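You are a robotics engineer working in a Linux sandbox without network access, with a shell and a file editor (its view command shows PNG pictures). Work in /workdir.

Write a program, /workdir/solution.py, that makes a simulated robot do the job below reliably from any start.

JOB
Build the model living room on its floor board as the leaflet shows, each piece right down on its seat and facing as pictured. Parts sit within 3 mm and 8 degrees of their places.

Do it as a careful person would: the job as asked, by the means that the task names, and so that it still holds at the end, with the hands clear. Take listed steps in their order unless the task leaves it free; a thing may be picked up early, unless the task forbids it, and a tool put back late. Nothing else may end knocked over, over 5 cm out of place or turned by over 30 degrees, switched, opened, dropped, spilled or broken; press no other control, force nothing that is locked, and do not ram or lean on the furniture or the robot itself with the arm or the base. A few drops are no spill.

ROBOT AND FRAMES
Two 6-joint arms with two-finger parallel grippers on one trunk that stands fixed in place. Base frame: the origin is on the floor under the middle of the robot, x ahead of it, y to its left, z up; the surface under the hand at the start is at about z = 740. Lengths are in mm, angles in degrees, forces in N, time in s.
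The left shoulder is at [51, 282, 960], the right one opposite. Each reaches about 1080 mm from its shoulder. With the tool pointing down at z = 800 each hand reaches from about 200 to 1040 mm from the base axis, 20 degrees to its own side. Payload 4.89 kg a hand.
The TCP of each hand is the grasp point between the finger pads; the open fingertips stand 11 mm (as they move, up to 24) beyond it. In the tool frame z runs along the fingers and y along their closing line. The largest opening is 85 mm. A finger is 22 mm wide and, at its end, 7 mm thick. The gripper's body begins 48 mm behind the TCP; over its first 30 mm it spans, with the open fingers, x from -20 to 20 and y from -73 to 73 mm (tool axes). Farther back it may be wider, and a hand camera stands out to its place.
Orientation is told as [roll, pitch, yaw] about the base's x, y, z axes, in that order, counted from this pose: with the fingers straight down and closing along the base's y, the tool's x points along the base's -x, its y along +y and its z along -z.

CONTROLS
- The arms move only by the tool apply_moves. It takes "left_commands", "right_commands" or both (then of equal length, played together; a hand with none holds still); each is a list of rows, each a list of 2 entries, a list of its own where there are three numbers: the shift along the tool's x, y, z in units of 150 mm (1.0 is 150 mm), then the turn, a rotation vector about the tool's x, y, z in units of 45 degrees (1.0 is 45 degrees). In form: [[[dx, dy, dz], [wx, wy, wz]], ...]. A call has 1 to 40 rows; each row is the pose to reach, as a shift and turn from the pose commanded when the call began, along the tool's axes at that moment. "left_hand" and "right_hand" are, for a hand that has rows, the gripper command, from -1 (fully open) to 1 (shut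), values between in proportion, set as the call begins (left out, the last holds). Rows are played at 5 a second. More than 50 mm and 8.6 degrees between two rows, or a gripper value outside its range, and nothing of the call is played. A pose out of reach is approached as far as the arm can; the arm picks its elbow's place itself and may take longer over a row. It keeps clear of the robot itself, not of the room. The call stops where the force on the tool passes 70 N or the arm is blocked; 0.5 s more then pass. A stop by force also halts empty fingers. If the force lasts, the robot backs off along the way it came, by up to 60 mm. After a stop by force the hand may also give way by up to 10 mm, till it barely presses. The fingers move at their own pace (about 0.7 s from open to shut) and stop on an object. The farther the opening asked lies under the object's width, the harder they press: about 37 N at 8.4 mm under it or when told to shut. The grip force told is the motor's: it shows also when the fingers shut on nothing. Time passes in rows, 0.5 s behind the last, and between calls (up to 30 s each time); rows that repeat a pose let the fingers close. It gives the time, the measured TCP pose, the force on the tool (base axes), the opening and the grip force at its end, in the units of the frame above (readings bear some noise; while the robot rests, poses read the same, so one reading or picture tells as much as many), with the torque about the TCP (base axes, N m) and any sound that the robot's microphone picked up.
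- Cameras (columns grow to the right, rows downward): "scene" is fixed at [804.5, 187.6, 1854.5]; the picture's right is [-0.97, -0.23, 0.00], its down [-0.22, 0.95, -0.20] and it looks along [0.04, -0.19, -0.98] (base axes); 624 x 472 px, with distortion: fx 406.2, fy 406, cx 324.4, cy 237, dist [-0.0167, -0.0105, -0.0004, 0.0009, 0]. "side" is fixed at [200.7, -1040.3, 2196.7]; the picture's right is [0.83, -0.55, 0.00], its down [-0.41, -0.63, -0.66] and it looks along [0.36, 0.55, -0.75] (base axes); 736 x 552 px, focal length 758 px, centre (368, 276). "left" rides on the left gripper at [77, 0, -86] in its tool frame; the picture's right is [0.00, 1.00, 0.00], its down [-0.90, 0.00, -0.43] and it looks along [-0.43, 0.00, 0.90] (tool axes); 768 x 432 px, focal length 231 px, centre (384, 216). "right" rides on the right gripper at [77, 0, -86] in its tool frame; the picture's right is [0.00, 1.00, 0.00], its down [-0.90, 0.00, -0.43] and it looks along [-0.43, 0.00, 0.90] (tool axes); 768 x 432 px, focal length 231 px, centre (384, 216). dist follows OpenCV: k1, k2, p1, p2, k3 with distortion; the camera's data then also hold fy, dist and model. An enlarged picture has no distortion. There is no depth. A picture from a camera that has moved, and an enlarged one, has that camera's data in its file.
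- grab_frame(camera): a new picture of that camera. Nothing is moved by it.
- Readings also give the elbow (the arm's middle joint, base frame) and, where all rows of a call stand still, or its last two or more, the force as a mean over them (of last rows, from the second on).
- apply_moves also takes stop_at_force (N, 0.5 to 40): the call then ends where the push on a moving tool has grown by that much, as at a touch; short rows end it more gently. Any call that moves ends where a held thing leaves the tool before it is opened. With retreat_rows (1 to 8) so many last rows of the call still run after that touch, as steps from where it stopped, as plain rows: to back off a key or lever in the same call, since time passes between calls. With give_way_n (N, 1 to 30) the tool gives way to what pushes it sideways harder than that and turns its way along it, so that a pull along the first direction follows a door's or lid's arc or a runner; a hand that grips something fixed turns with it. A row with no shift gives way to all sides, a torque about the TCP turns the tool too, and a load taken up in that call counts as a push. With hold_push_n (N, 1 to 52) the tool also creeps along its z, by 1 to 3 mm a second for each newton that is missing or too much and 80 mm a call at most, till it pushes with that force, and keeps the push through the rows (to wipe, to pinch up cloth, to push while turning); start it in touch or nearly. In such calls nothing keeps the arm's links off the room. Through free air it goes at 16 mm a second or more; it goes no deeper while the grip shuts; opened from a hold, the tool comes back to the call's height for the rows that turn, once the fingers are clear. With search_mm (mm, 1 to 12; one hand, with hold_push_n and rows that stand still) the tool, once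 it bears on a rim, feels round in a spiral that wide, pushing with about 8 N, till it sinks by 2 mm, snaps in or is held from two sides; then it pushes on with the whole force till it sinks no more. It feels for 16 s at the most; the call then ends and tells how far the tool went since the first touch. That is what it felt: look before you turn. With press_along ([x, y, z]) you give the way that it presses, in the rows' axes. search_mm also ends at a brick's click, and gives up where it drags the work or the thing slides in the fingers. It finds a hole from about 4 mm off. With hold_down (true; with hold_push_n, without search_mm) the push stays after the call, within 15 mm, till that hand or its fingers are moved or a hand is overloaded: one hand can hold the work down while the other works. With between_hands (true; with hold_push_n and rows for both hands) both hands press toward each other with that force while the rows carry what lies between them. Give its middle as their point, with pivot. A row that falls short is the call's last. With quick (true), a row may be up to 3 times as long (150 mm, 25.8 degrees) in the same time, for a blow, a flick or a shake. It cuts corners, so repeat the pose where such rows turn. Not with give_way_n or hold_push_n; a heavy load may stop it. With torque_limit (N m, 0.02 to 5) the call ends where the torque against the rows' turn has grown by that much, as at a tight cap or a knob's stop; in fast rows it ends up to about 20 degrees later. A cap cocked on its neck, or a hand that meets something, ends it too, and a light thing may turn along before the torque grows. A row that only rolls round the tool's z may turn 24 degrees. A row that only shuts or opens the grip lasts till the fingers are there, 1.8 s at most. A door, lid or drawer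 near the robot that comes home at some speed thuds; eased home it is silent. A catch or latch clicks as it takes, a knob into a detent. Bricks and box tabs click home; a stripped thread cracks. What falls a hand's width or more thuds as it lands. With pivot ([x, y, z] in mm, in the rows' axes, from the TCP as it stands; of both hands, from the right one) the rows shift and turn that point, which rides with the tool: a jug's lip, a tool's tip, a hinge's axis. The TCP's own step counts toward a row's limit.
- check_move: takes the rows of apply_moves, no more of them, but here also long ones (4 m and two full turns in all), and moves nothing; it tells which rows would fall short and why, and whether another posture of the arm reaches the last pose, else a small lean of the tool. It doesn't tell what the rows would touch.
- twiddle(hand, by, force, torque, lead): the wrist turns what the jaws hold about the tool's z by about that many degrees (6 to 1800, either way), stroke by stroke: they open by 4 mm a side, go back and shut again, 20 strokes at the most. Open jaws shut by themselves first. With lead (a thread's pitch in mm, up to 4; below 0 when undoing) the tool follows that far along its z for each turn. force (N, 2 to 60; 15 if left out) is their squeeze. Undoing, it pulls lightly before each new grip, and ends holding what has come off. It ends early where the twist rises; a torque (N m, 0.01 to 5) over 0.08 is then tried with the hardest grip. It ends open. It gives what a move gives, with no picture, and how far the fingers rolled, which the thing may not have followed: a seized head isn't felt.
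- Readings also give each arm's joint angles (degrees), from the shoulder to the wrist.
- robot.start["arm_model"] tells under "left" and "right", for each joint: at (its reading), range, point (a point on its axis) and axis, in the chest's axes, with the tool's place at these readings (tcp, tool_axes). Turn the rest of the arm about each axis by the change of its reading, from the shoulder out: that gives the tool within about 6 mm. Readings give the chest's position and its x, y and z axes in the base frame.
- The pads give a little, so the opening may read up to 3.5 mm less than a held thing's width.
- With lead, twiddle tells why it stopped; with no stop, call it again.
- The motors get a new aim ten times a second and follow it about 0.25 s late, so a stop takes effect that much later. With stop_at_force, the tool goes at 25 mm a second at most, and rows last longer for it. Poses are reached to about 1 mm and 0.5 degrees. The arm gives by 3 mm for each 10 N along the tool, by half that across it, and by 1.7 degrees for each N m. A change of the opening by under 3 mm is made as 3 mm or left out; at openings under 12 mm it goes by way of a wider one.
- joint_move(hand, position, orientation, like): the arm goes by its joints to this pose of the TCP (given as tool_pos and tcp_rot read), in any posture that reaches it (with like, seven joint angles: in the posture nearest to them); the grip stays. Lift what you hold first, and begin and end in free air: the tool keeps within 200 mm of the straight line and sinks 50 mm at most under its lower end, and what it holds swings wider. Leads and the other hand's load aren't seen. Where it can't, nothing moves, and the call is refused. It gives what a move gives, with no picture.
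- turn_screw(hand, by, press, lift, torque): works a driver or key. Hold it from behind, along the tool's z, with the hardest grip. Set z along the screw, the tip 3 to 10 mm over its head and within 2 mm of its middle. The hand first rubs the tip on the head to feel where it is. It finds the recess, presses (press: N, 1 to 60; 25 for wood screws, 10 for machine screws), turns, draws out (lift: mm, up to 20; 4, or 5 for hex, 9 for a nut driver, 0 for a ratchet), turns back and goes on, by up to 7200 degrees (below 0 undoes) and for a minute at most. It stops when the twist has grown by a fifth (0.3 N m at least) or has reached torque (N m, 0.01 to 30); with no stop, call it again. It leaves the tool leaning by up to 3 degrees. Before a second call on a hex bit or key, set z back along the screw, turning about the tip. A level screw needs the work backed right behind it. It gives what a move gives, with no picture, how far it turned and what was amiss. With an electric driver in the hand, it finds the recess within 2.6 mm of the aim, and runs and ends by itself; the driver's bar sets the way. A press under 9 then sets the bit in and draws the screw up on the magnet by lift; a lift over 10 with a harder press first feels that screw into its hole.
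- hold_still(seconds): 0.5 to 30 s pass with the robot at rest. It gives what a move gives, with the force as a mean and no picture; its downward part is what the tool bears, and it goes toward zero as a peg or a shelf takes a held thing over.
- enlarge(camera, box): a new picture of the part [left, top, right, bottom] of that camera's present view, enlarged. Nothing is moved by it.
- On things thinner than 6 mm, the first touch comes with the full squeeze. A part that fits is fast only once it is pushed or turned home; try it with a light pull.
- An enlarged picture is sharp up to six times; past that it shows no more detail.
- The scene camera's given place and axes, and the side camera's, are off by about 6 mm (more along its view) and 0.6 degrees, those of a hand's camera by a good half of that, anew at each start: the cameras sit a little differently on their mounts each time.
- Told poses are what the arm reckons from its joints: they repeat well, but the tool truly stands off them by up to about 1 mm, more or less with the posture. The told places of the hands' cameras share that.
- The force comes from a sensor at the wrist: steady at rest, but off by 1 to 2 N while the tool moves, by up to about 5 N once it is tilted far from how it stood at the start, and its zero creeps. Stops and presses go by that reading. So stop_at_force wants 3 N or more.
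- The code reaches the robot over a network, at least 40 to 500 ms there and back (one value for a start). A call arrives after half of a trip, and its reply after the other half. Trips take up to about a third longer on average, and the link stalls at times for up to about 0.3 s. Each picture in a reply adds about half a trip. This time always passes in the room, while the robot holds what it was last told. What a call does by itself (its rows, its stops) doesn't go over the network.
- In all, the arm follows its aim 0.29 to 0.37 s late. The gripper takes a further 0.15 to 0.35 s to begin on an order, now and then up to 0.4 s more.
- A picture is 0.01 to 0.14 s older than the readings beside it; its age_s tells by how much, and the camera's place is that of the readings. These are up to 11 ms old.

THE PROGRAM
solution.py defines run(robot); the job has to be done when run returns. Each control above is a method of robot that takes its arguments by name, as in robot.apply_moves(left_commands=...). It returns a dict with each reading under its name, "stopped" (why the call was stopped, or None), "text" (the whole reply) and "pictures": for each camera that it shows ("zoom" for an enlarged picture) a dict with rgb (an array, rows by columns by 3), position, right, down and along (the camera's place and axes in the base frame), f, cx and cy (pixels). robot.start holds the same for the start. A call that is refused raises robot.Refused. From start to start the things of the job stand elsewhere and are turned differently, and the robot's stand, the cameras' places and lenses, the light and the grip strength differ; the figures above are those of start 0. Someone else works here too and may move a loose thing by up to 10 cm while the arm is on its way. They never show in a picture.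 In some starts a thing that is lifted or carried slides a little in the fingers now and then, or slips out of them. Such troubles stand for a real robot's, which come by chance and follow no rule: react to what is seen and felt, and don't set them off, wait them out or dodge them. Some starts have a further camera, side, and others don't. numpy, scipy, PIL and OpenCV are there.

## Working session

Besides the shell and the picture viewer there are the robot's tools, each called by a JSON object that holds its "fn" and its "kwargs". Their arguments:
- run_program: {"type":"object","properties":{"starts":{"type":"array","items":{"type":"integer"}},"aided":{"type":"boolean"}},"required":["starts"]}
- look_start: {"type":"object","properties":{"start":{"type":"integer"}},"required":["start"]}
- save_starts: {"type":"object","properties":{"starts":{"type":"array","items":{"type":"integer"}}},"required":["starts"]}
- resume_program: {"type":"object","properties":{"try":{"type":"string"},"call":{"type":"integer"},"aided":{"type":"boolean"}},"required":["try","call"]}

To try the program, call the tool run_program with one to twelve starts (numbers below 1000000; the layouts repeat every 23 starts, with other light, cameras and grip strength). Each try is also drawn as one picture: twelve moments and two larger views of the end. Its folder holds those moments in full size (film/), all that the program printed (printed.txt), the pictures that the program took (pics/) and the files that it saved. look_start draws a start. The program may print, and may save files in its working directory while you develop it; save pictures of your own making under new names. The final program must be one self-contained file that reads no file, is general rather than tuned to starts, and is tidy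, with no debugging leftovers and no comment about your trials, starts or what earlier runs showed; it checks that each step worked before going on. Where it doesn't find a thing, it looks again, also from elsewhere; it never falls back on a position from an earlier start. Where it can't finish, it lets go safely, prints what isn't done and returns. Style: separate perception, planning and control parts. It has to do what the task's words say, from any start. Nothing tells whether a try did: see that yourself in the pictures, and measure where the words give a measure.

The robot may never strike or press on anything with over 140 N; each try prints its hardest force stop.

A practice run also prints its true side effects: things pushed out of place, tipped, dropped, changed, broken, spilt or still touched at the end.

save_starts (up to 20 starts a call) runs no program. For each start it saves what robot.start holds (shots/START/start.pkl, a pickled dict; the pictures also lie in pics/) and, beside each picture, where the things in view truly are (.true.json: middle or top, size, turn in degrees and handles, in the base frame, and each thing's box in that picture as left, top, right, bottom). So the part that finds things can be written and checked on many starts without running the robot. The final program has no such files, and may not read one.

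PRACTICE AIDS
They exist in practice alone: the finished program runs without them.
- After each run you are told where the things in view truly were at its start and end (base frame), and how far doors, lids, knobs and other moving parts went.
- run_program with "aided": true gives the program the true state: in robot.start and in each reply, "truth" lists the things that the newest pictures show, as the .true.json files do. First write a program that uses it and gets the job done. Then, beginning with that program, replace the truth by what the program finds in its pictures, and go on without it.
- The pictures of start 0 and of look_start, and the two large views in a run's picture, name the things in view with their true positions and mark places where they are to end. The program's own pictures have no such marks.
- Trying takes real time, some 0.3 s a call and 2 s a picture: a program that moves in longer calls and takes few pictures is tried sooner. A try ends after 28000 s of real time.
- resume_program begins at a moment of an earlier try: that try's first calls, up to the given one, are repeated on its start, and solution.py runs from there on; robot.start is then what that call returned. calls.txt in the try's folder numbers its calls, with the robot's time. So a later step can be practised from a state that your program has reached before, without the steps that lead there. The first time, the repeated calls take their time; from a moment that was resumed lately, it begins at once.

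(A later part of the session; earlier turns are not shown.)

```bash
cd /workdir; cat src/p1_geometry.py src/p2_kit.py
```

```text
"""Builds the model living room on its floor board.

Sections: geometry, the kit, the robot's model, perception, planning, control, the job.
Lengths are in mm and angles in degrees; poses are 4 x 4 matrices in the base frame.
"""
import contextlib
import functools
import itertools
from collections import namedtuple

import cv2
import numpy as np
from scipy.optimize import least_squares
from scipy.spatial import ConvexHull
from scipy.spatial.transform import Rotation

# ======================================================================================
# Geometry
# ======================================================================================

X, Y, Z = np.eye(3)


def unit(v):
    v = np.asarray(v, float)
    return v / np.maximum(np.linalg.norm(v, axis=-1, keepdims=True), 1e-12)


def pose(position=(0, 0, 0), axes=np.eye(3)):
    out = np.eye(4)
    out[:3, :3], out[:3, 3] = axes, position
    return out


def shift(x=0.0, y=0.0, z=0.0):
    return pose((x, y, z))


def motion(twist, about=(0, 0, 0)):
    """The motion made of a shift twist[:3] and a rotation vector twist[3:] about a point."""
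    axes = Rotation.from_rotvec(twist[3:], degrees=True).as_matrix()
    return pose(np.add(twist[:3], about) - axes @ about, axes)


def turn(axis, angle, about=(0, 0, 0)):
    return motion(np.r_[0, 0, 0, unit(axis) * angle], about)


def inverse(frame):
    return pose(-frame[:3, :3].T @ frame[:3, 3], frame[:3, :3].T)


def apply(frame, points):
    return np.asarray(points, float) @ frame[:3, :3].T + frame[:3, 3]


def distance(a, b):
    return np.linalg.norm((b - a)[:3, 3])


def turn_between(a, b):
    """The rotation vector, in base axes, that takes pose a to pose b."""
    return Rotation.from_matrix(b[:3, :3] @ a[:3, :3].T).as_rotvec(degrees=True)


def angle_between(a, b):
    cosine = (np.sum(a[:3, :3] * b[:3, :3]) - 1) / 2
    return np.degrees(np.arccos(np.clip(cosine, -1, 1)))


def swing(start, end, about=(0, 0, 0)):
    """The least rotation that takes one direction to another."""
    start, end = unit(start), unit(end)
    axis = np.cross(start, end)
    if np.linalg.norm(axis) < 1e-6:
        axis = np.cross(start, X if abs(start[0]) < 0.9 else Y)
    return turn(axis, np.degrees(np.arccos(np.clip(start @ end, -1, 1))), about)


def heading(vector):
    return np.degrees(np.arctan2(vector[1], vector[0]))


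def upright(frame):
    return frame[2, 2] > 0.9


def wrap(angle):
    return (angle + 180) % 360 - 180


def between(a, b, share):
    return motion(share * np.r_[b[:3, 3] - a[:3, 3], turn_between(a, b)], a[:3, 3]) @ a


def line(a, b, step, step_angle):
    """Evenly spaced poses from a (left out) to b."""
    count = int(np.ceil(max(distance(a, b) / step, angle_between(a, b) / step_angle, 1)))
    return [between(a, b, k / count) for k in range(1, count + 1)]


class Solid:
    """A convex body, given by its corners, with a paint name."""

    def __init__(self, corners, paint=None):
        hull = ConvexHull(corners)
        self.paint, self.volume = paint, hull.volume
        self.corners = hull.points[hull.vertices]
        self.triangles, self.normals = hull.points[hull.simplices], hull.equations[:, :3]
        self.planes = np.unique(np.round(hull.equations, 5) + 0.0, axis=0)
        face, corner = np.nonzero(hull.neighbors > np.arange(len(self.normals))[:, None])
        sides = self.normals[np.c_[face, hull.neighbors[face, corner]]]
        ends = self.triangles[face[:, None], (corner[:, None] + [1, 2]) % 3]
        real = np.sum(sides[:, 0] * sides[:, 1], axis=1) < 0.99999
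        self.edges, self.edge_sides = ends[real], sides[real]
        self.middle = (self.corners.min(0) + self.corners.max(0)) / 2
        self.radius = np.linalg.norm(self.corners - self.middle, axis=1).max()

    def distance(self, points):
        """About how far the points lie outside (below zero: inside)."""
        return (points @ self.planes[:, :3].T + self.planes[:, 3]).max(axis=-1)

    def hides(self, eye, points, grown=-0.05):
        """Which points the body, grown by a margin, hides from the eye."""
        rays = points - eye
        hidden = np.zeros(len(points), bool)
        miss = np.linalg.norm(np.cross(unit(rays), self.middle - eye), axis=1)
        near = miss < self.radius + 2 * abs(grown)
        if near.any():
            height = self.planes[:, :3] @ eye + self.planes[:, 3] - grown
            rate = rays[near] @ self.planes[:, :3].T + 1e-12
            crossing = -height / rate
            enters = np.where(rate < 0, crossing, 0).max(axis=1, initial=0)
            leaves = np.where(rate > 0, crossing, 1).min(axis=1, initial=1)
            hidden[near] = enters < leaves
        return hidden

    def surface(self, spacing):
        """Points spread evenly over the faces, and their normals."""
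        a, b, c = self.triangles.transpose(1, 0, 2)
        area = np.cumsum(np.linalg.norm(np.cross(b - a, c - a), axis=1) / 2)
        index = np.arange(max(4, int(area[-1] / spacing ** 2))) + 0.5
        face = np.searchsorted(area, index / len(index) * area[-1])
        share = index[:, None] * [0.7548777, 0.5698403] % 1
        share = np.where(share.sum(axis=1, keepdims=True) > 1, 1 - share, share)
        points = a[face] + share[:, :1] * (b - a)[face] + share[:, 1:] * (c - a)[face]
        return points, self.normals[face]

    def cloud(self, spacing):
        """Points on the faces, edges and corners, for clearance checks."""
        points = np.vstack([self.corners, along_edges(self.edges, spacing)[0],
                            self.surface(1.5 * spacing)[0]])
        return points[np.unique(np.round(2 * points / spacing), axis=0, return_index=True)[1]]


def along_edges(edges, spacing):
    """Evenly spaced points on a set of line segments, and the directions there."""
    run = edges[:, 1] - edges[:, 0]
    length = np.linalg.norm(run, axis=1)
    total = np.cumsum(length)
    at = np.arange(spacing / 2, length.sum() - 1e-6, spacing)
    edge = np.searchsorted(total, at)
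    direction = run[edge] / length[edge, None]
    return edges[edge, 1] - direction * (total[edge] - at)[:, None], direction


def block(xs, ys, zs, paint=None, rounding=0.0):
    """A box over three ranges (a single number: a width about zero), maybe with round edges."""
    spans = np.array([(-s / 2, s / 2) if np.isscalar(s) else sorted(s) for s in (xs, ys, zs)])
    corners = np.array(list(itertools.product(*(spans + [rounding, -rounding]))))
    if rounding:
        ball = unit([d for d in itertools.product((-1, -0.4, 0, 0.4, 1), repeat=3)
                     if np.abs(d).max() == 1 and (0 in d or np.abs(d).min() == 1)])
        corners = (corners[:, None] + rounding * ball).reshape(-1, 3)
    return Solid(corners, paint)


def lathe(profile, paint=None, at=np.eye(4), sides=32):
    """A turned body with the (radius, height) profile, placed at a pose."""
    angles = np.arange(sides) * 2 * np.pi / sides
    rings = [(r * np.cos(a), r * np.sin(a), z) for r, z in profile for a in angles]
    return Solid(apply(at, rings), paint)


def rod(start, end, radius, paint=None, sides=12):
    run = np.subtract(end, start)
    profile = [(radius, 0), (radius, np.linalg.norm(run))]
    return lathe(profile, paint, pose(start) @ swing(Z, run), sides)



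# ======================================================================================
# The kit and its leaflet
# ======================================================================================

class Paint(namedtuple("Paint", "hue hue_play strength brightness")):
    """A colour as ranges of hue, strength and brightness, all taken against the table's grey."""

    def likeness(self, bright, red, yellow):
        cos, sin = float(np.cos(np.radians(self.hue))), float(np.sin(np.radians(self.hue)))
        along, aside = red * cos + yellow * sin, np.abs(yellow * cos - red * sin)
        aside = np.maximum(aside - np.abs(along) * float(np.radians(self.hue_play)) - 0.02, 0)
        tint = aside ** 2 + (along - np.clip(along, *self.strength)) ** 2
        light = np.log(bright / np.clip(bright, *self.brightness))
        return 1 / (1 + tint / 0.04 ** 2 + (light / 0.12) ** 2)


PAINTS = {
    "yellow": Paint(76, 4, (0.55, 1.1), (60, 230)),
    "button": Paint(75, 4, (0.55, 1.1), (30, 200)),
    "brass": Paint(63, 4, (0.5, 1.1), (45, 210)),
    "beech": Paint(61, 7, (0.3, 0.62), (50, 260)),
    "oak": Paint(48, 5, (0.18, 0.34), (100, 230)),
    "rug": Paint(52, 10, (0.06, 0.15), (125, 280)),
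    "cream": Paint(65, 6, (0.13, 0.26), (95, 300)),
    "walnut": Paint(45, 3, (0.33, 0.62), (40, 125)),
    "leather": Paint(42, 3, (0.5, 1.0), (35, 130)),
    "clay": Paint(39, 3, (0.5, 0.95), (55, 165)),
    "leaf": Paint(148, 7, (0.28, 0.65), (45, 140)),
    "dark green": Paint(181, 10, (0.12, 0.34), (35, 100)),
    "mint": Paint(188, 14, (0.07, 0.15), (115, 280)),
    "teal": Paint(214, 5, (0.38, 0.8), (50, 160)),
    "glass": Paint(251, 12, (0.03, 0.25), (90, 300)),
    "charcoal": Paint(-22, 22, (0.055, 0.13), (35, 85)),
    "soot": Paint(0, 50, (0.0, 0.15), (10, 55)),
    "grey": Paint(-40, 35, (0.01, 0.07), (118, 215)),
    "white": Paint(50, 25, (0.01, 0.11), (135, 400)),
}


class Mark(Solid):
    """A patch on a part that is darker or lighter than the rest, and the way that it faces."""

    def __init__(self, solid, normal):
        super().__init__(solid.corners, solid.paint)
        self.normal, self.contrast = normal, 1 if solid.paint in ("white", "brass") else -1
        self.border = self.edges[(self.edge_sides @ normal > 0.99).any(axis=1)]

    def faces(self, eye):
        return unit(eye - self.middle) @ self.normal > 0.2


class Part:
    """A rigid thing. Its origin is the middle of its underside and its front is toward -y.

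    It is gripped at its clamp (else its first solid), across one of the axes ("o": any level
    one); once it has fallen over, also at the (solid, axes) of its spare clamps. marks tell its
    front and underside; turns is how many ways round it looks the same (0: it is round).
    """

    def __init__(self, name, solids, axes="", marks=(), turns=1, shapeless=(), clamp=None,
                 spare_clamps=()):
        self.name, self.turns, self.marks = name, turns, list(marks)
        self.solids = [*solids, *shapeless]
        self.clamps = [(clamp or solids[0], axes), *spare_clamps]
        self.marked_sides = [side for side in (-Y, -Z) if any(m.normal @ side for m in marks)]
        self.edges = np.vstack([solid.edges for solid in solids])
        self.edge_sides = np.vstack([solid.edge_sides for solid in solids])
        self.sharp = np.vecdot(self.edge_sides[:, 0], self.edge_sides[:, 1]) < 0.5
        self.hull = Solid(np.vstack([solid.corners for solid in self.solids]))
        self.middle, self.radius = self.hull.middle, self.hull.radius
        self.size = np.ptp(self.hull.corners, axis=0)
        self.volume = sum(solid.volume for solid in self.solids)
        self.balance = sum(solid.volume * solid.middle for solid in self.solids) / self.volume
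        spacing = np.clip(self.radius / 20, 4, 12)
        self.cloud = np.vstack([solid.cloud(min(spacing, solid.radius / 4))
                                for solid in self.solids])
        skins = [(*solid.surface(self.radius / 14), solid.paint) for solid in self.solids + self.marks]
        self.skin, self.skin_normals = (np.vstack([skin[k] for skin in skins]) for k in (0, 1))
        self.skin_paints = np.concatenate([[skin[2]] * len(skin[0]) for skin in skins])
        self.paints = [paint for paint in PAINTS if np.mean(self.skin_paints == paint) > 0.1]

    def shows(self, eye, points):
        """Which of its own points the part neither hides nor has in a joint."""
        hidden, touching = np.zeros(len(points), bool), 0
        for solid in self.solids + self.marks:
            if solid.radius > 5:
                hidden |= solid.hides(eye, points)
            if solid.volume > 1500:
                touching = touching + (solid.distance(points) < 0.12)
        return ~hidden & (touching < 2)

    def outline(self, eye, spacing):
        """Points on the contours and creases that show from the eye, and their directions."""
        facing = np.einsum("esk,ek->es", self.edge_sides, eye - self.edges[:, 0]) > 0
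        drawn = (facing[:, 0] != facing[:, 1]) | (facing[:, 0] & self.sharp)
        borders = [mark.border for mark in self.marks if mark.faces(eye)]
        points, directions = along_edges(np.vstack([self.edges[drawn], *borders]), spacing)
        shown = self.shows(eye, points)
        return points[shown], directions[shown]

    def spins(self, frame):
        """Whether, in this pose, a turn about the vertical makes no difference."""
        return self.turns == 0 and abs(frame[2, 2]) > 0.9

    def rests(self):
        """The poses in which it can lie on the plane z = 0, the upright one first."""
        found = {}
        for *normal, offset in sorted(map(tuple, self.hull.planes), key=lambda plane: plane[2]):
            rest = shift(z=-offset) @ swing(normal, -Z)
            around = apply(rest, self.balance) * [1, 1, 0] + 0.8 * np.array([X, -X, Y, -Y])
            if self.hull.distance(apply(inverse(rest), around)).max() < 0.02:
                side = {1: normal[:2], 2: np.abs(normal[:2])}.get(self.turns, ())
                centred = pose(apply(rest, self.middle) * [-1, -1, 0]) @ rest
                found.setdefault(tuple(np.round(4 * np.r_[side, normal[2]])), centred)
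        return list(found.values())

    def falls(self):
        """The poses in which it is likely to come to rest if it is dropped."""
        return [rest for rest in self.rests() if upright(rest) or apply(rest, self.balance)[2] < 33]

    def likes(self, frame, step=30):
        """The poses in which it looks as it does in this one."""
        count = self.turns or 360 // step
        return [frame @ turn(Z, 360 * k / count) for k in range(count)]


def tenon(x, y, width, depth, height, foot=0.0):
    shaft = block(width, depth, (0, 0.6 * height)).corners
    top = block(width - 2.8, depth - 2.8, (0, height)).corners
    return Solid(np.vstack([shaft, top]) + (x, y, foot), "beech")


def peg(x, y):
    return lathe([(3.8, 0), (3.8, 2.9), (2.4, 6)], "beech", shift(x, y), 16)


def legs(x, y, radius, height, paint):
    return [lathe([(1.5, 0), (radius, 4), (radius, height)], paint, shift(a, b), 12)
            for a in (-x, x) for b in (-y, y)]


def patch(xs, y, zs, paint):
    return Mark(block(xs, (y - 0.2, y), zs, paint), -Y)


def dot(centre, normal, radius, paint):
    return Mark(rod(centre, centre + 0.15 * normal, radius, paint), normal)


def socket(width, depth, paint):
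    return Mark(block(width, depth, (-0.15, 0), paint), -Z)


def bolster(start, end):
    length = np.linalg.norm(np.subtract(end, start))
    profile = [(5.1, 0), (6.86, 1.8), (6.86, length - 1.8), (5.1, length)]
    return lathe(profile, "leather", pose(start) @ swing(Z, np.subtract(end, start)), 24)


SOFA_DECK = 32.0
SOFA_BASE = Part("sofa base", [
    block(154, 58, (21.2, SOFA_DECK), "yellow", 2.5), *legs(60, 18, 2.9, 22, "beech"),
    *(tenon(x, -7.5, 24, 16, 6.3, SOFA_DECK) for x in (-30.3, 30.3)),
    *(tenon(x, 0, 6, 24, 6.3, SOFA_DECK) for x in (-69.2, 69.2)),
    tenon(0, 21.9, 50, 6, 6.3, SOFA_DECK)], "yz")
CUSHION = Part("seat cushion", [block(59, 42, (0, 12.9), "yellow", 3.3)], "xyz",
               [socket(24.6, 16.6, "button")], turns=2)
SOFA_ARM = Part("sofa arm", [block(15, 58, (0, 25.8), "yellow", 3.7)], "xyz",
                [socket(6.6, 24.6, "button")], turns=2)
SOFA_BACK = Part("sofa back", [block(120.2, 14, (0, 41.7), "yellow", 3.2)], "yz", [
    *(dot((x, -7, z), -Y, 1.5, "button") for x in range(-48, 49, 12) for z in (21, 31)),
    socket(50.6, 6.6, "button")])
COFFEE_TABLE = Part("coffee table", [
    block(100, 52, (34, 40), "mint", 1.0), *legs(40, 18, 2.6, 35, "grey")], "yz", turns=2,
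    spare_clamps=[(block((x - 1, x + 1), 41.2, (4, 34)), "y") for x in (-40, 40)])
POUFFE = Part("pouffe", [lathe([(18.4, 0), (20, 1.5), (20, 25.6), (15.9, 30.7)], "teal")], "o",
              [dot(0 * Z, -Z, 4.1, "teal")], turns=0)
SIDE_TABLE = Part("side table", [
    lathe([(20, 37.8), (20, 44.9)], "walnut"), lathe([(4.65, 8.9), (4.65, 37.8)], "walnut"),
    lathe([(14, 0), (14, 8.9)], "walnut")], "o", turns=0,
    spare_clamps=[(lathe([(14, 0), (14, 8.9)]), "o")])
TRUNK = Part("trunk", [block(49.7, 29.7, (0, 30.3), "dark green")], "xyz",
             [patch(5.7, -14.85, (12.5, 23.3), "brass"), socket(20.4, 10.4, "dark green")])
SIDEBOARD = Part("sideboard", [block(107.8, 31.8, (0, 69.6), "charcoal")], "yz", [
    *(patch((-49.9, 0.1), -16.2, (z - 1.2, z + 1.2), "white") for z in (19.4, 34.8, 50.2)),
    *(patch((x - 1, x + 1), -16.2, (37.3, 53.5), "white") for x in (23.3, 31.1)),
    socket(36, 12, "charcoal")])
ARMCHAIR = Part("armchair", [
    *(bolster((x, -26.25, 45.75), (x, 25.4, 45.75)) for x in (-21.15, 21.15)),
    bolster((-25.9, 20.85, 45.75), (25.9, 20.85, 45.75)),
    *(block((16 * side, 25.9 * side), (-25.1, 27.2), (18, 45.75), "leather") for side in (-1, 1)),
    block(51.8, (17.4, 27.2), (18, 45.75), "leather"),
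    block(31, (-24.5, 20), (17, 31), "leather", 3.0),
    block(51.8, (-26.25, 27.3), (0, 20.8), "leather", 2.5)], "x",
    clamp=block(56, 48, (42.7, 48.7)),
    spare_clamps=[(block(51.8, (-26.25, 27.3), (2, 19)), "xy"),
                  *((block((x - 3, x + 3), 48, (0, 52.6)), "z") for x in (-21.15, 21.15))])
TREE = Part("tree", [
    lathe([(11, 0), (14, 25.9)], "clay"), rod((0, 0, 25.9), (0, 0, 36), 2, "walnut")], "o",
    turns=0, clamp=lathe([(14, 21), (14, 27)]),
    shapeless=[lathe([(6, 38), (11, 44), (11, 57), (5, 63.5)], "leaf", sides=12)])
LAMP_STAND = Part("lamp stand", [
    lathe([(6.5, 71.9), (6.5, 88)], "brass"), lathe([(17, 0), (17, 9.1)], "brass"),
    lathe([(3.45, 88), (3.45, 94), (2, 97)], "brass", sides=16),
    *(rod(apply(turn(Z, a), (0, 13.2, 8.1)), apply(turn(Z, a), (0, 3.2, 72.9)), 1.5, "brass")
      for a in (0, 120, 240))], "o", turns=3, spare_clamps=[(lathe([(17, 0), (17, 9.1)]), "o")])
LAMP_SHADE = Part("lamp shade", [lathe([(18, 0), (16, 24)], "cream")], "o",
                  [dot(0 * Z, -Z, 3.8, "cream")], turns=0, clamp=lathe([(17.4, 5), (17.4, 24)]))
WINDOW_WALL = Part("window wall", [block(212, 20, (0, 114.6), "white")], "y", [
    *(patch((x - 19, x + 19), -10, zs, "glass")
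      for x in (-63.9, -21.3, 21.3, 63.9) for zs in ((12.3, 36.4), (39.3, 103.5))),
    socket(60, 8, "white")])
FIREPLACE_WALL = Part("fireplace wall", [
    block(131.8, 19.7, (0, 114.6), "grey"), block(93.9, (-16.6, -9.85), (83.8, 88.6), "white")],
    "y", [patch(87.5, -9.85, (0, 83.8), "white"), patch(59, -9.95, (0, 66.9), "soot"),
          socket(40, 8, "grey")])

WALLS = (WINDOW_WALL, FIREPLACE_WALL)
FRAIL = (LAMP_SHADE,)

BOARD_HEIGHT = 19.6
HOLES = np.array([(x, y, BOARD_HEIGHT) for xs, ys in (((-86, -50), (5, 85)), ((12, 48), (-15, 105)))
                  for x in xs for y in ys])
BOARD_STUDS = [peg(-70, 145), peg(55, 153), peg(45, -72), peg(55, -150),
               tenon(-35, -75, 17.2, 17.2, 7.2), tenon(-108, -65, 9.8, 19.8, 6.1),
               tenon(-60, -157, 35.4, 11.4, 7.6), tenon(115, 69, 7.3, 59.3, 10),
               tenon(115, -108, 7.3, 39.2, 10)]
BOARD = Part("floor board", [
    block(260.2, 360.3, (0, BOARD_HEIGHT), "oak"),
    *(Solid(stud.corners + BOARD_HEIGHT * Z, "beech") for stud in BOARD_STUDS)], marks=[
    Mark(block((-126.2, 26.2), (-111.9, 167.8), (BOARD_HEIGHT, BOARD_HEIGHT + 0.12), "rug"), Z),
    *(dot(hole, Z, 3.1, "soot") for hole in HOLES)])
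LEAFLET_PLANE = turn(X, -30)
LEAFLET = Part("leaflet", [
    Solid(apply(LEAFLET_PLANE, block(424, (0, 3), (z, z + 38)).corners), "white")
    for z in range(3, 300, 38)])

Seat = namedtuple("Seat", "part on pose")


def on_board(part, x, y, facing=-90, sunk=0.0):
    return Seat(part, BOARD, shift(x, y, BOARD_HEIGHT - sunk) @ turn(Z, facing))


def on_sofa(part, x, y):
    return Seat(part, SOFA_BASE, shift(x, y, SOFA_DECK))


# The leaflet's steps after the first, which is the board itself.
STEPS = [
    [on_board(POUFFE, -70, 145), on_board(COFFEE_TABLE, -68, 45, sunk=4.7),
     on_board(SOFA_BASE, 30, 45, sunk=4.7)],
    [on_sofa(CUSHION, 30.3, -7.5), on_sofa(CUSHION, -30.3, -7.5),
     on_sofa(SOFA_ARM, 69.2, 0), on_sofa(SOFA_ARM, -69.2, 0)],
    [on_board(TRUNK, -108, -65), on_board(SIDE_TABLE, 45, -72), on_sofa(SOFA_BACK, 0, 21.9)],
    [on_board(LAMP_STAND, 55, 153), on_board(SIDEBOARD, -60, -157, 180),
     on_board(TREE, 55, -150), on_board(ARMCHAIR, -35, -75, 180)],
    [on_board(FIREPLACE_WALL, 115, -108), on_board(WINDOW_WALL, 115, 69),
     Seat(LAMP_SHADE, LAMP_STAND, shift(z=88))],
]
```

```bash
cd /workdir; cat src/p3_robot.py src/p4a_view.py
```

```text
# ======================================================================================
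# The robot's model
# ======================================================================================

HANDS = {"left": 1.0, "right": -1.0}
TOOL_DOWN = pose(axes=np.diag([-1.0, 1.0, -1.0]))
CAMERA_MOUNT = shift(76.85, 0, -85.8) @ turn(Y, -25.5) @ turn(Z, 90)
FULL_GAP = 85.0
UPPER_ARM, FOREARM, WRIST_OFFSET, WRIST_LINK, TOOL_LENGTH = 425.0, 392.0, 134.0, 100.0, 242.0
JOINT_RANGE = np.array([(-60, 60), (-60, 108), (0, 155), (-60, 267), (14, 166), (-172, 172)])

Posture = namedtuple("Posture", "joints slack links")


def shoulder(hand):
    return np.array([60.0, 420.0 * HANDS[hand], 960.0])


def nearer_hand(point):
    return "left" if point[1] > 0 else "right"


def solve_arm(hand, tools):
    """Inverse kinematics, elbow up, for one tool pose or an array of them.

    slack is how much farther the arm could stretch; links are points from elbow to wrist.
    """
    side = HANDS[hand]
    tool_x, tool_z = tools[..., :3, 0], tools[..., :3, 2]
    wrist = tools[..., :3, 3] - TOOL_LENGTH * tool_z - shoulder(hand)
    radius = np.maximum(np.hypot(wrist[..., 0], wrist[..., 1]), WRIST_OFFSET)
    pan = np.arctan2(wrist[..., 1], wrist[..., 0]) + np.arcsin(side * WRIST_OFFSET / radius)
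    ahead = np.stack([np.cos(pan), np.sin(pan), 0 * pan], axis=-1)
    across = np.cross(Z, ahead)
    link = unit(np.cross(tool_z, across))
    end = wrist - WRIST_LINK * link
    out, up = np.vecdot(end, ahead), end[..., 2]
    span = np.hypot(out, up)
    elbow = np.arccos(np.clip(
        (span ** 2 - UPPER_ARM ** 2 - FOREARM ** 2) / (2 * UPPER_ARM * FOREARM), -1, 1))
    lift = np.arctan2(out, up) - np.arctan2(FOREARM * np.sin(elbow),
                                            UPPER_ARM + FOREARM * np.cos(elbow))
    joints = [-side * pan, lift, elbow,
              lift + elbow + np.arctan2(link[..., 2], np.vecdot(link, ahead)),
              np.pi / 2 + side * np.arcsin(np.clip(np.vecdot(tool_z, across), -1, 1)),
              -side * np.arctan2(np.vecdot(np.cross(tool_x, link), tool_z),
                                 -np.vecdot(link, tool_x))]
    bend = UPPER_ARM * (np.sin(lift)[..., None] * ahead + np.cos(lift)[..., None] * Z)
    links = np.stack([bend, end + side * WRIST_OFFSET * across, end, wrist], axis=-2)
    return Posture(np.degrees(np.stack(joints, axis=-1)), UPPER_ARM + FOREARM - span,
                   links + shoulder(hand))


def tool_at(hand, joints):
    """Forward kinematics."""
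    side = HANDS[hand]
    pan, lift, elbow, pitch, bend, roll = joints
    return (pose(shoulder(hand)) @ turn(Z, -side * pan) @ turn(Y, lift) @ shift(z=UPPER_ARM)
            @ turn(Y, elbow) @ shift(0, -side * WRIST_OFFSET, FOREARM) @ turn(Y, -pitch)
            @ shift(WRIST_LINK) @ turn(X, side * (bend - 90)) @ TOOL_DOWN
            @ turn(Z, -side * roll) @ shift(z=TOOL_LENGTH))


def in_reach(posture, slack=0.8):
    inside = (posture.joints >= JOINT_RANGE[:, 0]) & (posture.joints <= JOINT_RANGE[:, 1])
    return inside.all(axis=-1) & (posture.slack >= slack)


def fingertip(gap):
    """How far the fingertips stand beyond the TCP: they swing on a parallelogram."""
    return np.sqrt(57.15 ** 2 - (gap / 2 - 5) ** 2) - 32.5


def hand_boxes(gap, wider=None):
    """The hand as boxes (low, high) in the tool frame, swept from one opening to a wider one."""
    wider = gap if wider is None else wider
    inner, outer, tip, back = gap / 2, wider / 2, fingertip(gap), fingertip(wider)
    finger = np.array([[(-11, inner, back - 40), (11, outer + 7, tip)],
                       [(-8, inner + 7, back - 40), (8, outer + 14, tip - 7)],
                       [(-18, inner + 2, back - 60), (18, outer + 32, tip - 39)],
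                       [(-20, inner / 2, -95), (20, 70, tip - 58)]])
    other = finger[:, ::-1] * [-1, -1, 1]
    other[..., 2] = finger[..., 2]
    body = [[(-20, -38, -95), (20, 38, -63)], [(-40, -40, -292), (40, 40, -93)],
            [(-58, -18, -126), (-20, 18, -82)], [(35, -6, -128), (70, 6, -100)],
            [(62, -16, -120), (101, 16, -80)]]
    return np.concatenate([finger, other, body])


@functools.cache
def hand_solids(gap):
    """The fingers and the palm in the tool frame, as the hand's own camera sees them."""
    tip, solids = fingertip(gap), [block(42, 76, (-95, -63))]
    for side in (-1, 1):
        face = side * gap / 2
        knuckle, heel = (face + side * 8.2, tip - 45), (face + side * 26, tip - 51)
        solids += [block(22, (face, face + side * 7), (tip - 38, tip)),
                   block(15, (face + side * 6, face + side * 14), (tip - 42, tip - 6))]
        for ends, width in (((knuckle, (side * 13.2, -77)), 19.5), ((knuckle, heel), 11),
                            ((heel, (side * 61, tip - 94)), 15)):
            pins = [rod((-width, y, z), (width, y, z), 6.5).corners for y, z in ends]
            solids.append(Solid(np.vstack(pins)))
    return solids



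OPEN_PADS = Part("finger pads", [block(22, (side * a, side * b), (-26.5, 11))
                                 for side in (-1, 1) for a, b in ((42.7, 44.25), (44.25, 49.35))])

# ======================================================================================
# Perception: pictures
# ======================================================================================

# Rows: brightness (played down, as it follows the shading), red-green and yellow-blue.
OPPONENT = np.array([[0.17, 0.17, 0.17], [1.0, -1.0, 0.0], [0.5, 0.5, -1.0]], np.float32)


def told_pose(picture):
    """The camera's pose as given with a picture."""
    axes = np.stack([picture["right"], picture["down"], picture["along"]], axis=1)
    left, _, right = np.linalg.svd(axes)
    return pose(picture["position"], left @ right)


def sample(image, pixels):
    """The image's values at pixel positions, interpolated."""
    count = pixels.size // 2
    at = np.zeros((count // 256 + 1, 256, 2), np.float32)
    at.reshape(-1, 2)[:count] = pixels.reshape(-1, 2) - 0.5
    values = cv2.remap(image, at, None, cv2.INTER_LINEAR, borderMode=cv2.BORDER_REPLICATE)
    return values.reshape(at.size // 2, -1)[:count].reshape(pixels.shape[:-1] + image.shape[2:])


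def lens_matrix(picture):
    return np.array([[picture["f"], 0, picture["cx"] - 0.5],
                     [0, picture.get("fy", picture["f"]), picture["cy"] - 0.5], [0, 0, 1]])


def mosaic(whole, tiles, scale):
    """One large picture without distortion from a whole view and enlarged parts of it."""
    out = {key: scale * whole[key] for key in ("f", "cx", "cy")}
    size = tuple(int(scale * n) for n in whole["rgb"].shape[1::-1])
    maps = cv2.initUndistortRectifyMap(lens_matrix(whole), np.array(whole.get("dist", [0.0] * 5)),
                                       None, lens_matrix(out), size, cv2.CV_32FC1)
    ground = cv2.remap(np.float32(whole["rgb"]), *maps, cv2.INTER_CUBIC).clip(0)
    total, weights = 1e-3 * ground, np.full(ground.shape[:2], 1e-3, np.float32)
    for tile in tiles:
        warp = (lens_matrix(out) @ np.linalg.inv(lens_matrix(tile)))[:2]
        fades = [np.clip(np.minimum(np.arange(n), np.arange(n)[::-1]) / 20, 0, 1)
                 for n in tile["rgb"].shape[:2]]
        weight = cv2.warpAffine(np.float32(np.outer(*fades)), warp, size)
        rgb = cv2.warpAffine(np.float32(tile["rgb"]), warp, size)
        gain = np.median((ground[weight > 0.9] + 1) / (rgb[weight > 0.9] + 1), axis=0)
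        total += rgb * gain * weight[..., None]
        weights += weight
    return dict(out, rgb=total / weights[..., None])


def hidden_by(bodies, eye, points):
    """Which points lie behind any of the (solids, pose) bodies."""
    hidden = np.zeros(len(points), bool)
    rays = unit(points - eye)
    for solids, frame in bodies:
        back = inverse(frame)
        middles = apply(frame, [solid.middle for solid in solids]) - eye
        nearest = np.sum(middles ** 2, axis=1) - (rays @ middles.T).max(axis=0, initial=0) ** 2
        for solid, miss in zip(solids, nearest):
            if miss < (solid.radius + 2) ** 2:
                hidden |= solid.hides(apply(back, eye), apply(back, points), grown=0.8)
    return hidden


class View:
    """A picture with its camera's pose and the parts of the robot that block the sight."""

    def __init__(self, picture, camera, screens=()):
        self.rgb = np.asarray(picture["rgb"], np.float32)
        self.focal, self.centre = picture["f"], np.array([picture["cx"], picture["cy"]])
        self.size = np.array(self.rgb.shape[1::-1])
        self.camera, self.screens = camera, list(screens)
        self._smooth, self._slopes, self._likeness = {}, {}, {}

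    @property
    def eye(self):
        return self.camera[:3, 3]

    def moved_to(self, camera):
        """The same picture, as if taken from another pose and with nothing in the way."""
        return View(dict(rgb=self.rgb, f=self.focal, cx=self.centre[0], cy=self.centre[1]), camera)

    def balance(self, table_points):
        """Scales the colours so that the table, seen at most of these points, is grey 100."""
        if len(table_points) < 60:
            return
        pixels = self.project(table_points)
        colours = np.log(sample(cv2.blur(self.rgb, (5, 5)), pixels) + 1)
        light = colours.mean(axis=1)
        tints = colours - light[:, None]
        plain = np.abs(tints).max(axis=1) <= max(0.13, np.percentile(np.abs(tints).max(axis=1), 30))
        cast = np.median(tints[plain], axis=0)
        bare = 1 / (1 + (np.linalg.norm(tints - cast, axis=1) / 0.03) ** 4)
        low, high = pixels.min(axis=0), pixels.max(axis=0) + 1

        def terms(at):
            u, v = np.moveaxis(np.clip(2 * (at - low) / (high - low) - 1, -1, 1), -1, 0)
            return np.stack([u ** 0, u, v, u * u, u * v, v * v], axis=-1)

        rows, level = terms(pixels), np.median(light[plain])
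        shape = np.zeros(6)
        for scale in (0.4, 0.2, 0.1, 0.1):
            weighted = rows.T * bare / (1 + ((light - level - rows @ shape) / scale) ** 2) ** 2
            shape = np.linalg.solve(weighted @ rows + np.eye(6), weighted @ (light - level))
        grid = np.dstack(np.meshgrid(*[(np.arange(32) + 0.5) * n / 32 for n in self.size]))
        gain = 100 * np.exp(-(level + np.clip(terms(grid) @ shape, -0.5, 0.4))[..., None] - cast)
        self.rgb = self.rgb * cv2.resize(gain.astype(np.float32), tuple(self.size))
        self._smooth, self._slopes, self._likeness = {}, {}, {}

    def project(self, points, offsets=None):
        """The points' pixels; with offsets, one row of them for each offset."""
        local = np.moveaxis((points - self.eye) @ self.camera[:3, :3], -1, 0)
        if offsets is not None:
            local = np.float32(local[:, None]) + np.float32(offsets @ self.camera[:3, :3]).T[..., None]
        scale = float(self.focal) / np.maximum(local[2], 1.0)
        return np.stack([local[k] * scale + float(self.centre[k]) for k in (0, 1)], axis=-1)

    def pixel_size(self, points):
        return np.maximum((points - self.eye) @ self.camera[:3, 2], 1.0) / self.focal

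    def rays(self, pixels):
        """Directions in the camera's own axes, one unit long along its view."""
        return np.c_[(pixels - self.centre) / self.focal, np.ones(len(pixels))]

    def on_level(self, pixels, height):
        rays = self.rays(pixels) @ self.camera[:3, :3].T
        return self.eye + rays * (height - self.eye[2]) / np.minimum(rays[:, 2:], -1e-3)

    def contains(self, points, border=3):
        pixels = self.project(points)
        return ((pixels > border) & (pixels < self.size - border)).all(axis=-1)

    def sees(self, points, others=()):
        """Which points are in the picture and not behind the robot or the other bodies."""
        return self.contains(points) & ~hidden_by([*self.screens, *others], self.eye, points)

    def smooth(self, blur):
        if blur not in self._smooth:
            self._smooth[blur] = cv2.GaussianBlur(self.rgb @ OPPONENT.T, (0, 0), blur)
        return self._smooth[blur]

    def slopes(self, blur):
        """Edge directions as doubled angles, with a length near 1 at any distinct edge."""
        if blur not in self._slopes:
            image = cv2.GaussianBlur(np.log(self.rgb + 25) @ OPPONENT.T, (0, 0), blur)
            du, dv = (cv2.Sobel(image, cv2.CV_32F, *order, scale=blur / 8)
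                      for order in ((1, 0), (0, 1)))
            uu, vv, uv = (du * du).sum(2), (dv * dv).sum(2), (du * dv).sum(2)
            width = 2 * int(np.ceil(2 * blur)) + 1
            peak = cv2.dilate(uu + vv, np.ones((width, width), np.uint8))
            scale = np.sqrt((uu + vv + 1e-4) * (peak + 1e-4))
            self._slopes[blur] = np.dstack([uu - vv, 2 * uv]) / scale[..., None]
        return self._slopes[blur]

    def likeness(self, paint):
        """How much each pixel looks like a paint, from 0 to 1."""
        if paint not in self._likeness:
            bright, red, yellow = cv2.split(self.smooth(1.0))
            bright = bright / OPPONENT[0].sum() + 8
            self._likeness[paint] = PAINTS[paint].likeness(bright, red / bright, yellow / bright)
        return self._likeness[paint]


# ======================================================================================
# Perception: fitting a part's model to pictures
# ======================================================================================

Fit = namedtuple("Fit", "pose support seen")


def outline(part, frame, view, spacing, others=()):
    """Points on the part's visible contours and creases and their directions, in its frame."""
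    points, directions = part.outline(apply(inverse(frame), view.eye), spacing)
    seen = view.sees(apply(frame, points), others)
    return points[seen], directions[seen]


def picture_normals(view, points, directions):
    pixels = view.project(points)
    run = unit(view.project(points + 0.5 * directions) - pixels)
    return pixels, np.stack([-run[..., 1], run[..., 0]], axis=-1)


def nearest_edges(view, pixels, normals, reach, stretch):
    """How many pixels along each normal the likeliest edge lies, and how distinct it is.

    An edge has to run on evenly for a stretch to each side, which tells it from speckles.
    """
    stride = max(0.5, reach / 12)
    steps = np.arange(-np.ceil(reach / stride) - 2, np.ceil(reach / stride) + 3) * stride
    lines = pixels[:, None] + steps[:, None] * normals[:, None]
    sideways = (normals[:, ::-1] * [1, -1])[:, None]
    profiles = sample(view.smooth(0.8 if stride < 1 else 1.5),
                      lines + np.linspace(-stretch, stretch, 5)[:, None, None, None] * sideways)
    changes = (profiles[:, :, 2:] - profiles[:, :, :-2]) / (2 * stride)
    change = changes.mean(axis=0)
    slope = np.linalg.norm(change, axis=2)
    even = np.clip(3 * np.vecdot(changes, change).min(axis=0) / (slope ** 2 + 1e-6), 0.02, 1)[:, 1:-1]
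    before, middle, after = slope[:, :-2], slope[:, 1:-1], slope[:, 2:]
    steps = steps[2:-2]
    peaks = middle * ((middle >= before) & (middle > after))
    best = (np.arange(len(pixels)), (peaks * even * np.exp(-1.5 * (steps / reach) ** 2)).argmax(1))
    bend = np.maximum(2 * middle[best] - before[best] - after[best], 1e-6)
    offsets = steps[best[1]] + stride * np.clip((after[best] - before[best]) / (2 * bend), -1, 1)
    return offsets, even[best] * peaks[best] ** 2 / (peaks[best] ** 2 + 1.2 ** 2)


def edge_equations(view, points, directions, pivot, reach):
    """Per point: how a small motion about the pivot moves it across its edge, the way (mm) to
    the edge in the picture, that edge's distinctness, and the size of a pixel there."""
    pixels, normals = picture_normals(view, points, directions)
    size = view.pixel_size(points)
    offsets, distinct = nearest_edges(view, pixels, normals, max(2.5, reach / np.median(size)),
                                      np.clip(1.5 / np.median(size), 3, 6))
    depthwise = -np.vecdot(normals, view.rays(pixels)[:, :2])
    across = np.c_[normals, depthwise] @ view.camera[:3, :3].T
    rows = np.c_[across, np.radians(np.cross(points - pivot, across))]
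    return rows, offsets * size, distinct, size


def fit_part(part, start, views, spread, axes=np.eye(3), reach=3.0, others=(), pivot=None):
    """Moves the model till its edges lie on the pictures' edges.

    spread tells how far the pose may be off along and about the given axes. In the result,
    support is the share of the outline that lies on edges and seen is the outline's length.
    """
    basis = np.kron(np.eye(2), axes) * spread
    hinge = part.middle if pivot is None else apply(inverse(start), pivot)
    pivot, state, frame = apply(start, hinge), np.zeros(6), start
    spacing = np.clip(part.radius / 30, 0.8, 2.5)
    for stage in (reach, reach / 2, min(reach / 3, 0.8)):
        outlines = [(view, *outline(part, frame, view, spacing, others)) for view in views]
        outlines = [entry for entry in outlines if len(entry[1]) >= 10]
        if not outlines:
            return Fit(frame, 0.0, 0.0)
        for _ in range(3):
            equations = [edge_equations(view, apply(frame, points), directions @ frame[:3, :3].T,
                                        apply(frame, hinge), stage)
                         for view, points, directions in outlines]
            rows, offsets, distinct, size = (np.concatenate(e) for e in zip(*equations))
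            rows, noise = rows @ basis, 0.1 + 0.4 * size
            step = np.zeros(6)
            for scale in (stage, stage / 2, stage / 4):
                misfit = (offsets - rows @ step) / np.maximum(noise, scale)
                weight = distinct / (1 + misfit ** 2) ** 2 * spacing / (12 * noise ** 2)
                step = np.linalg.solve((rows.T * weight) @ rows + np.eye(6),
                                       (rows.T * weight) @ offsets - state)
            state += step
            frame = motion(basis @ state, pivot) @ start
    on_edge = (np.abs(offsets - rows @ step) < 0.3 + 0.7 * size) & (distinct > 0.25)
    return Fit(frame, on_edge.mean(), spacing * len(on_edge))


def refit(part, guess, view, spread, **options):
    """Fits a part that is expected at the guess: a fit farther off has to be clearly better."""
    near, far = (fit_part(part, guess, [view], spread, reach=reach, **options) for reach in (1.3, 3.5))
    return far if far.support > near.support + 0.08 else near



# ======================================================================================
# Perception: looking for a part
# ======================================================================================

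Sighting = namedtuple("Sighting", "pose quality share")
POSSIBLE, LIKELY, SURE = 0.25, 0.55, 0.64


def thinned(count, *arrays):
    keep = np.linspace(0, len(arrays[0]) - 1, min(count, len(arrays[0]))).astype(int)
    return [array[keep] for array in arrays]


def facing_skin(part, eye):
    """Points on the part's surface that face the eye, and their paints."""
    facing = np.vecdot(unit(eye - part.skin), part.skin_normals) > 0.2
    facing[facing] = part.shows(eye, part.skin[facing])
    return part.skin[facing], part.skin_paints[facing]


@functools.cache
def aspect(part, direction):
    """A few outline and surface points of the part as it shows from a rough direction."""
    eye = part.middle + 700 * unit(direction)
    return (*thinned(80, *part.outline(eye, part.radius / 16)), *thinned(36, *facing_skin(part, eye)))


def colour_match(view, pixels, paints):
    return sum(sample(view.likeness(paint), pixels[..., paints == paint, :]).sum(axis=-1)
               for paint in set(paints)) / max(len(paints), 1)


def resemblance(part, frame, offsets, view, play, screened=False):
    """For each offset of the pose, how well edges (within some play) and colours match."""
    eye = apply(inverse(frame), view.eye)
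    points, directions, skin, paints = aspect(part, tuple(np.round(7 * unit(eye - part.middle))))
    points, skin = apply(frame, points), apply(frame, skin)
    u, v = picture_normals(view, points, directions @ frame[:3, :3].T)[1].T
    wanted = np.c_[u * u - v * v, 2 * u * v]
    if screened:
        wanted *= view.sees(points)[:, None]
    blur = 2.0 ** np.clip(np.round(np.log2(play / view.pixel_size(frame[:3, 3]))), 0, 3)
    slopes = sample(view.slopes(blur), view.project(points, offsets))
    edges = np.einsum("npk,pk->np", slopes, np.float32(wanted)).clip(0).mean(axis=1)
    return edges * (0.15 + colour_match(view, view.project(skin, offsets), paints))


def lattice(radius, step, axes=(X, Y)):
    steps = np.arange(-(radius // step), radius // step + 1) * step
    return np.array(list(itertools.product(steps, repeat=len(axes)))) @ np.array(axes)


def best_nearby(part, frames, offsets, view, play, screened=False):
    """The best of the poses, each tried at all offsets, with its score."""
    scores = np.array([resemblance(part, frame, offsets, view, play, screened) for frame in frames])
    frame, offset = np.unravel_index(scores.argmax(), scores.shape)
    return pose(offsets[offset]) @ frames[frame], scores.max()


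def judge(part, fit, view, others=(), lenience=0.0):
    """How well edges and colours bear a fit out, and how much of the part is in sight.

    lenience, from 0 to 1, is how far wrong colours are put down to shade or glare.
    """
    skin, paints = facing_skin(part, apply(inverse(fit.pose), view.eye))
    skin = apply(fit.pose, skin)
    seen = view.sees(skin, others)
    colour = colour_match(view, view.project(skin[seen]), paints[seen])
    quality = fit.support * (lenience + (1 - lenience) * colour)
    return Sighting(fit.pose, quality, seen.sum() / max(len(seen), 1))


def settle(part, guess, view, others=(), reach=4.0, lenience=0.0):
    """Fits a part that rests on something level."""
    spread = (reach, reach, 0.3, 0.05, 0.05, 0.05 if part.spins(guess) else 6)
    fit = fit_part(part, guess, [view], spread, reach=reach, others=others)
    return judge(part, fit, view, others, lenience)


def rough_places(part, rest, view, ground, others):
    """The likeliest poses, best first, of a part that rests in one way on the ground points."""
    core = apply(rest, max(part.solids, key=lambda solid: solid.volume).middle)
    rest, cores = shift(*-core[:2]) @ rest, ground + core[2] * Z
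    pixels = view.project(cores, np.array([0 * X, X, -X, Y, -Y]) * part.size.min() / 4)
    like = sample(np.max([view.likeness(paint) for paint in part.paints], axis=0), pixels)
    like = np.mean(like > 0.6, axis=0) > 0.5
    like[like] = view.sees(cores[like], others)
    spots = ground[like]
    patches = np.floor(spots[:, :2] / 120) @ [1000, 1]
    sweep = 1 if part.spins(rest) else 360 / part.turns if upright(rest) else 360
    headings = np.arange(0, sweep, np.clip(330 / part.radius, 2, 12))
    turned, found = np.array([turn(Z, angle) @ rest for angle in headings]), []
    for patch_number in np.unique(patches):
        cells = spots[patches == patch_number]
        if len(cells) > part.radius / 12:
            centre, play = cells.mean(axis=0), max(2, part.radius / 40)
            found.append(best_nearby(part, pose(centre) @ turned, cells - centre, view, play))
    return sorted(found, key=lambda place: -place[1])


def clashes(part, frame, others):
    """Whether the part, in this pose, would reach into another body."""
    inside = np.zeros(len(part.skin), bool)
    for solids, place in others:
        middle, skin = (apply(inverse(place) @ frame, points) for points in (part.middle, part.skin))
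        for solid in solids:
            if np.linalg.norm(middle - solid.middle) < part.radius + solid.radius:
                inside |= solid.distance(skin) < -2.5
    return inside.mean() > 0.04


def search(part, rests, view, ground, others=()):
    """The sightings, best first, of a part that rests somewhere on the ground points."""
    places = [place for rest in rests for place in rough_places(part, rest, view, ground, others)]
    places.sort(key=lambda place: -place[1])
    sightings = []
    for frame, score in places[:4 + len(rests)]:
        if score > 0.6 * places[0][1]:
            middle, step = apply(frame, part.middle), np.clip(100 / part.radius, 1, 4)
            frames = [turn(Z, k * step, middle) @ frame for k in range(-3, 4)]
            frame = best_nearby(part, frames, lattice(6 + part.radius / 20, 1.5), view, 1.2)[0]
            sightings.append(settle(part, frame, view, others))
    return sorted((sighting for sighting in sightings if sighting.quality > POSSIBLE
                   and sighting.share > 0.4 and not clashes(part, sighting.pose, others)),
                  key=lambda sighting: -sighting.quality * sighting.share ** 0.3)


def marks_match(part, side, frame, view, others=()):
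    """How well the picture correlates with the marks on one side; None: they aren't in sight."""
    marks, body = [mark for mark in part.marks if mark.normal @ side], part.solids[0]
    if not marks[0].faces(apply(inverse(frame), view.eye)):
        return None
    grid = body.middle + lattice(part.radius, part.radius / 70, np.eye(3)[side == 0])
    grid = grid.reshape(round(len(grid) ** 0.5), -1, 3)
    pattern = np.zeros(grid.shape[:2], np.float32)
    for mark in marks:
        points = grid + side * ((mark.middle - body.middle) @ side)
        pattern[mark.distance(points) < 0] = mark.contrast
    points, seen = apply(frame, points), body.distance(grid) < -4
    seen[seen] = view.sees(points[seen], others)
    if seen[pattern != 0].mean() < 0.4:
        return None

    def detail(image):
        fine, coarse = (cv2.GaussianBlur(image * seen, (0, 0), blur)[seen]
                        / cv2.GaussianBlur(np.float32(seen), (0, 0), blur)[seen] for blur in (1.2, 9))
        return fine - coarse

    light = detail(np.log(sample(view.smooth(0.8)[..., 0], view.project(points)) + 8))
    pattern = detail(pattern)
    return np.mean(pattern * light) / np.sqrt(np.mean(pattern ** 2) * (np.mean(light ** 2) + 1e-4))


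def right_way_round(part, frame, view, others=()):
    """Of the half turns of a boxy part, the one that its marks bear out.

    Where the side in view is plain, the marks are on another; where none is in view, it stays.
    """
    def evidence(candidate):
        matches = [marks_match(part, side, candidate, view, others) for side in part.marked_sides]
        return sum(match - 0.25 for match in matches if match is not None) + 0.1 * upright(candidate)

    flips = [frame @ turn(axis, 180, part.solids[0].middle) for axis in (Z, Y, X) if part.marks]
    return max([frame, *flips], key=lambda other: evidence(other) + 0.05 * (other is frame))


def find_near(part, guess, view, others=(), radii=(9, 24), lenience=0.7):
    """The sighting of a resting part that is thought to be close to a pose."""
    middle, step = apply(guess, part.middle), np.clip(100 / part.radius, 1, 4)
    best = settle(part, guess, view, others, 2.5, lenience)
    for radius in radii:
        angles = np.arange(-(radius // 3), radius // 3 + 1) * step
        if part.turns > 2 and upright(guess):
            angles = np.arange(-180, 180, 15) / part.turns
        frames = [guess] if part.spins(guess) else [turn(Z, a, middle) @ guess for a in angles]
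        nearby = best_nearby(part, frames, lattice(radius, 1.5), view, 1.2)[0]
        best = max(best, settle(part, nearby, view, others, 2.5, lenience),
                   key=lambda sighting: sighting.quality)
        if best.quality > 0.8:
            break
    return best


def find_held(part, guess, pinch, view, others=()):
    """The fit of a part that is held at the pinch frame and may have slid between the pads."""
    def fit_from(start):
        return refit(part, start, view, (1.2, 0.5, 1.2, 1.2, 2, 1.5), axes=pinch[:3, :3],
                     others=others, pivot=pinch[:3, 3])

    fit = fit_from(guess)
    if fit.support < 0.8:
        step = np.clip(150 / part.radius, 1, 4)
        frames = [turn(pinch[:3, 1], k * step, pinch[:3, 3]) @ guess for k in range(-12, 13)]
        offsets = lattice(18, 2, (pinch[:3, 0], pinch[:3, 2]))
        slid = fit_from(best_nearby(part, frames, offsets, view, 1.5, screened=True)[0])
        fit = max(fit, fit_from(fit.pose), key=lambda other: other.support)
        if slid.support > fit.support + 0.08 and slid.seen > 0.5 * fit.seen:
            fit = slid
    return fit
```

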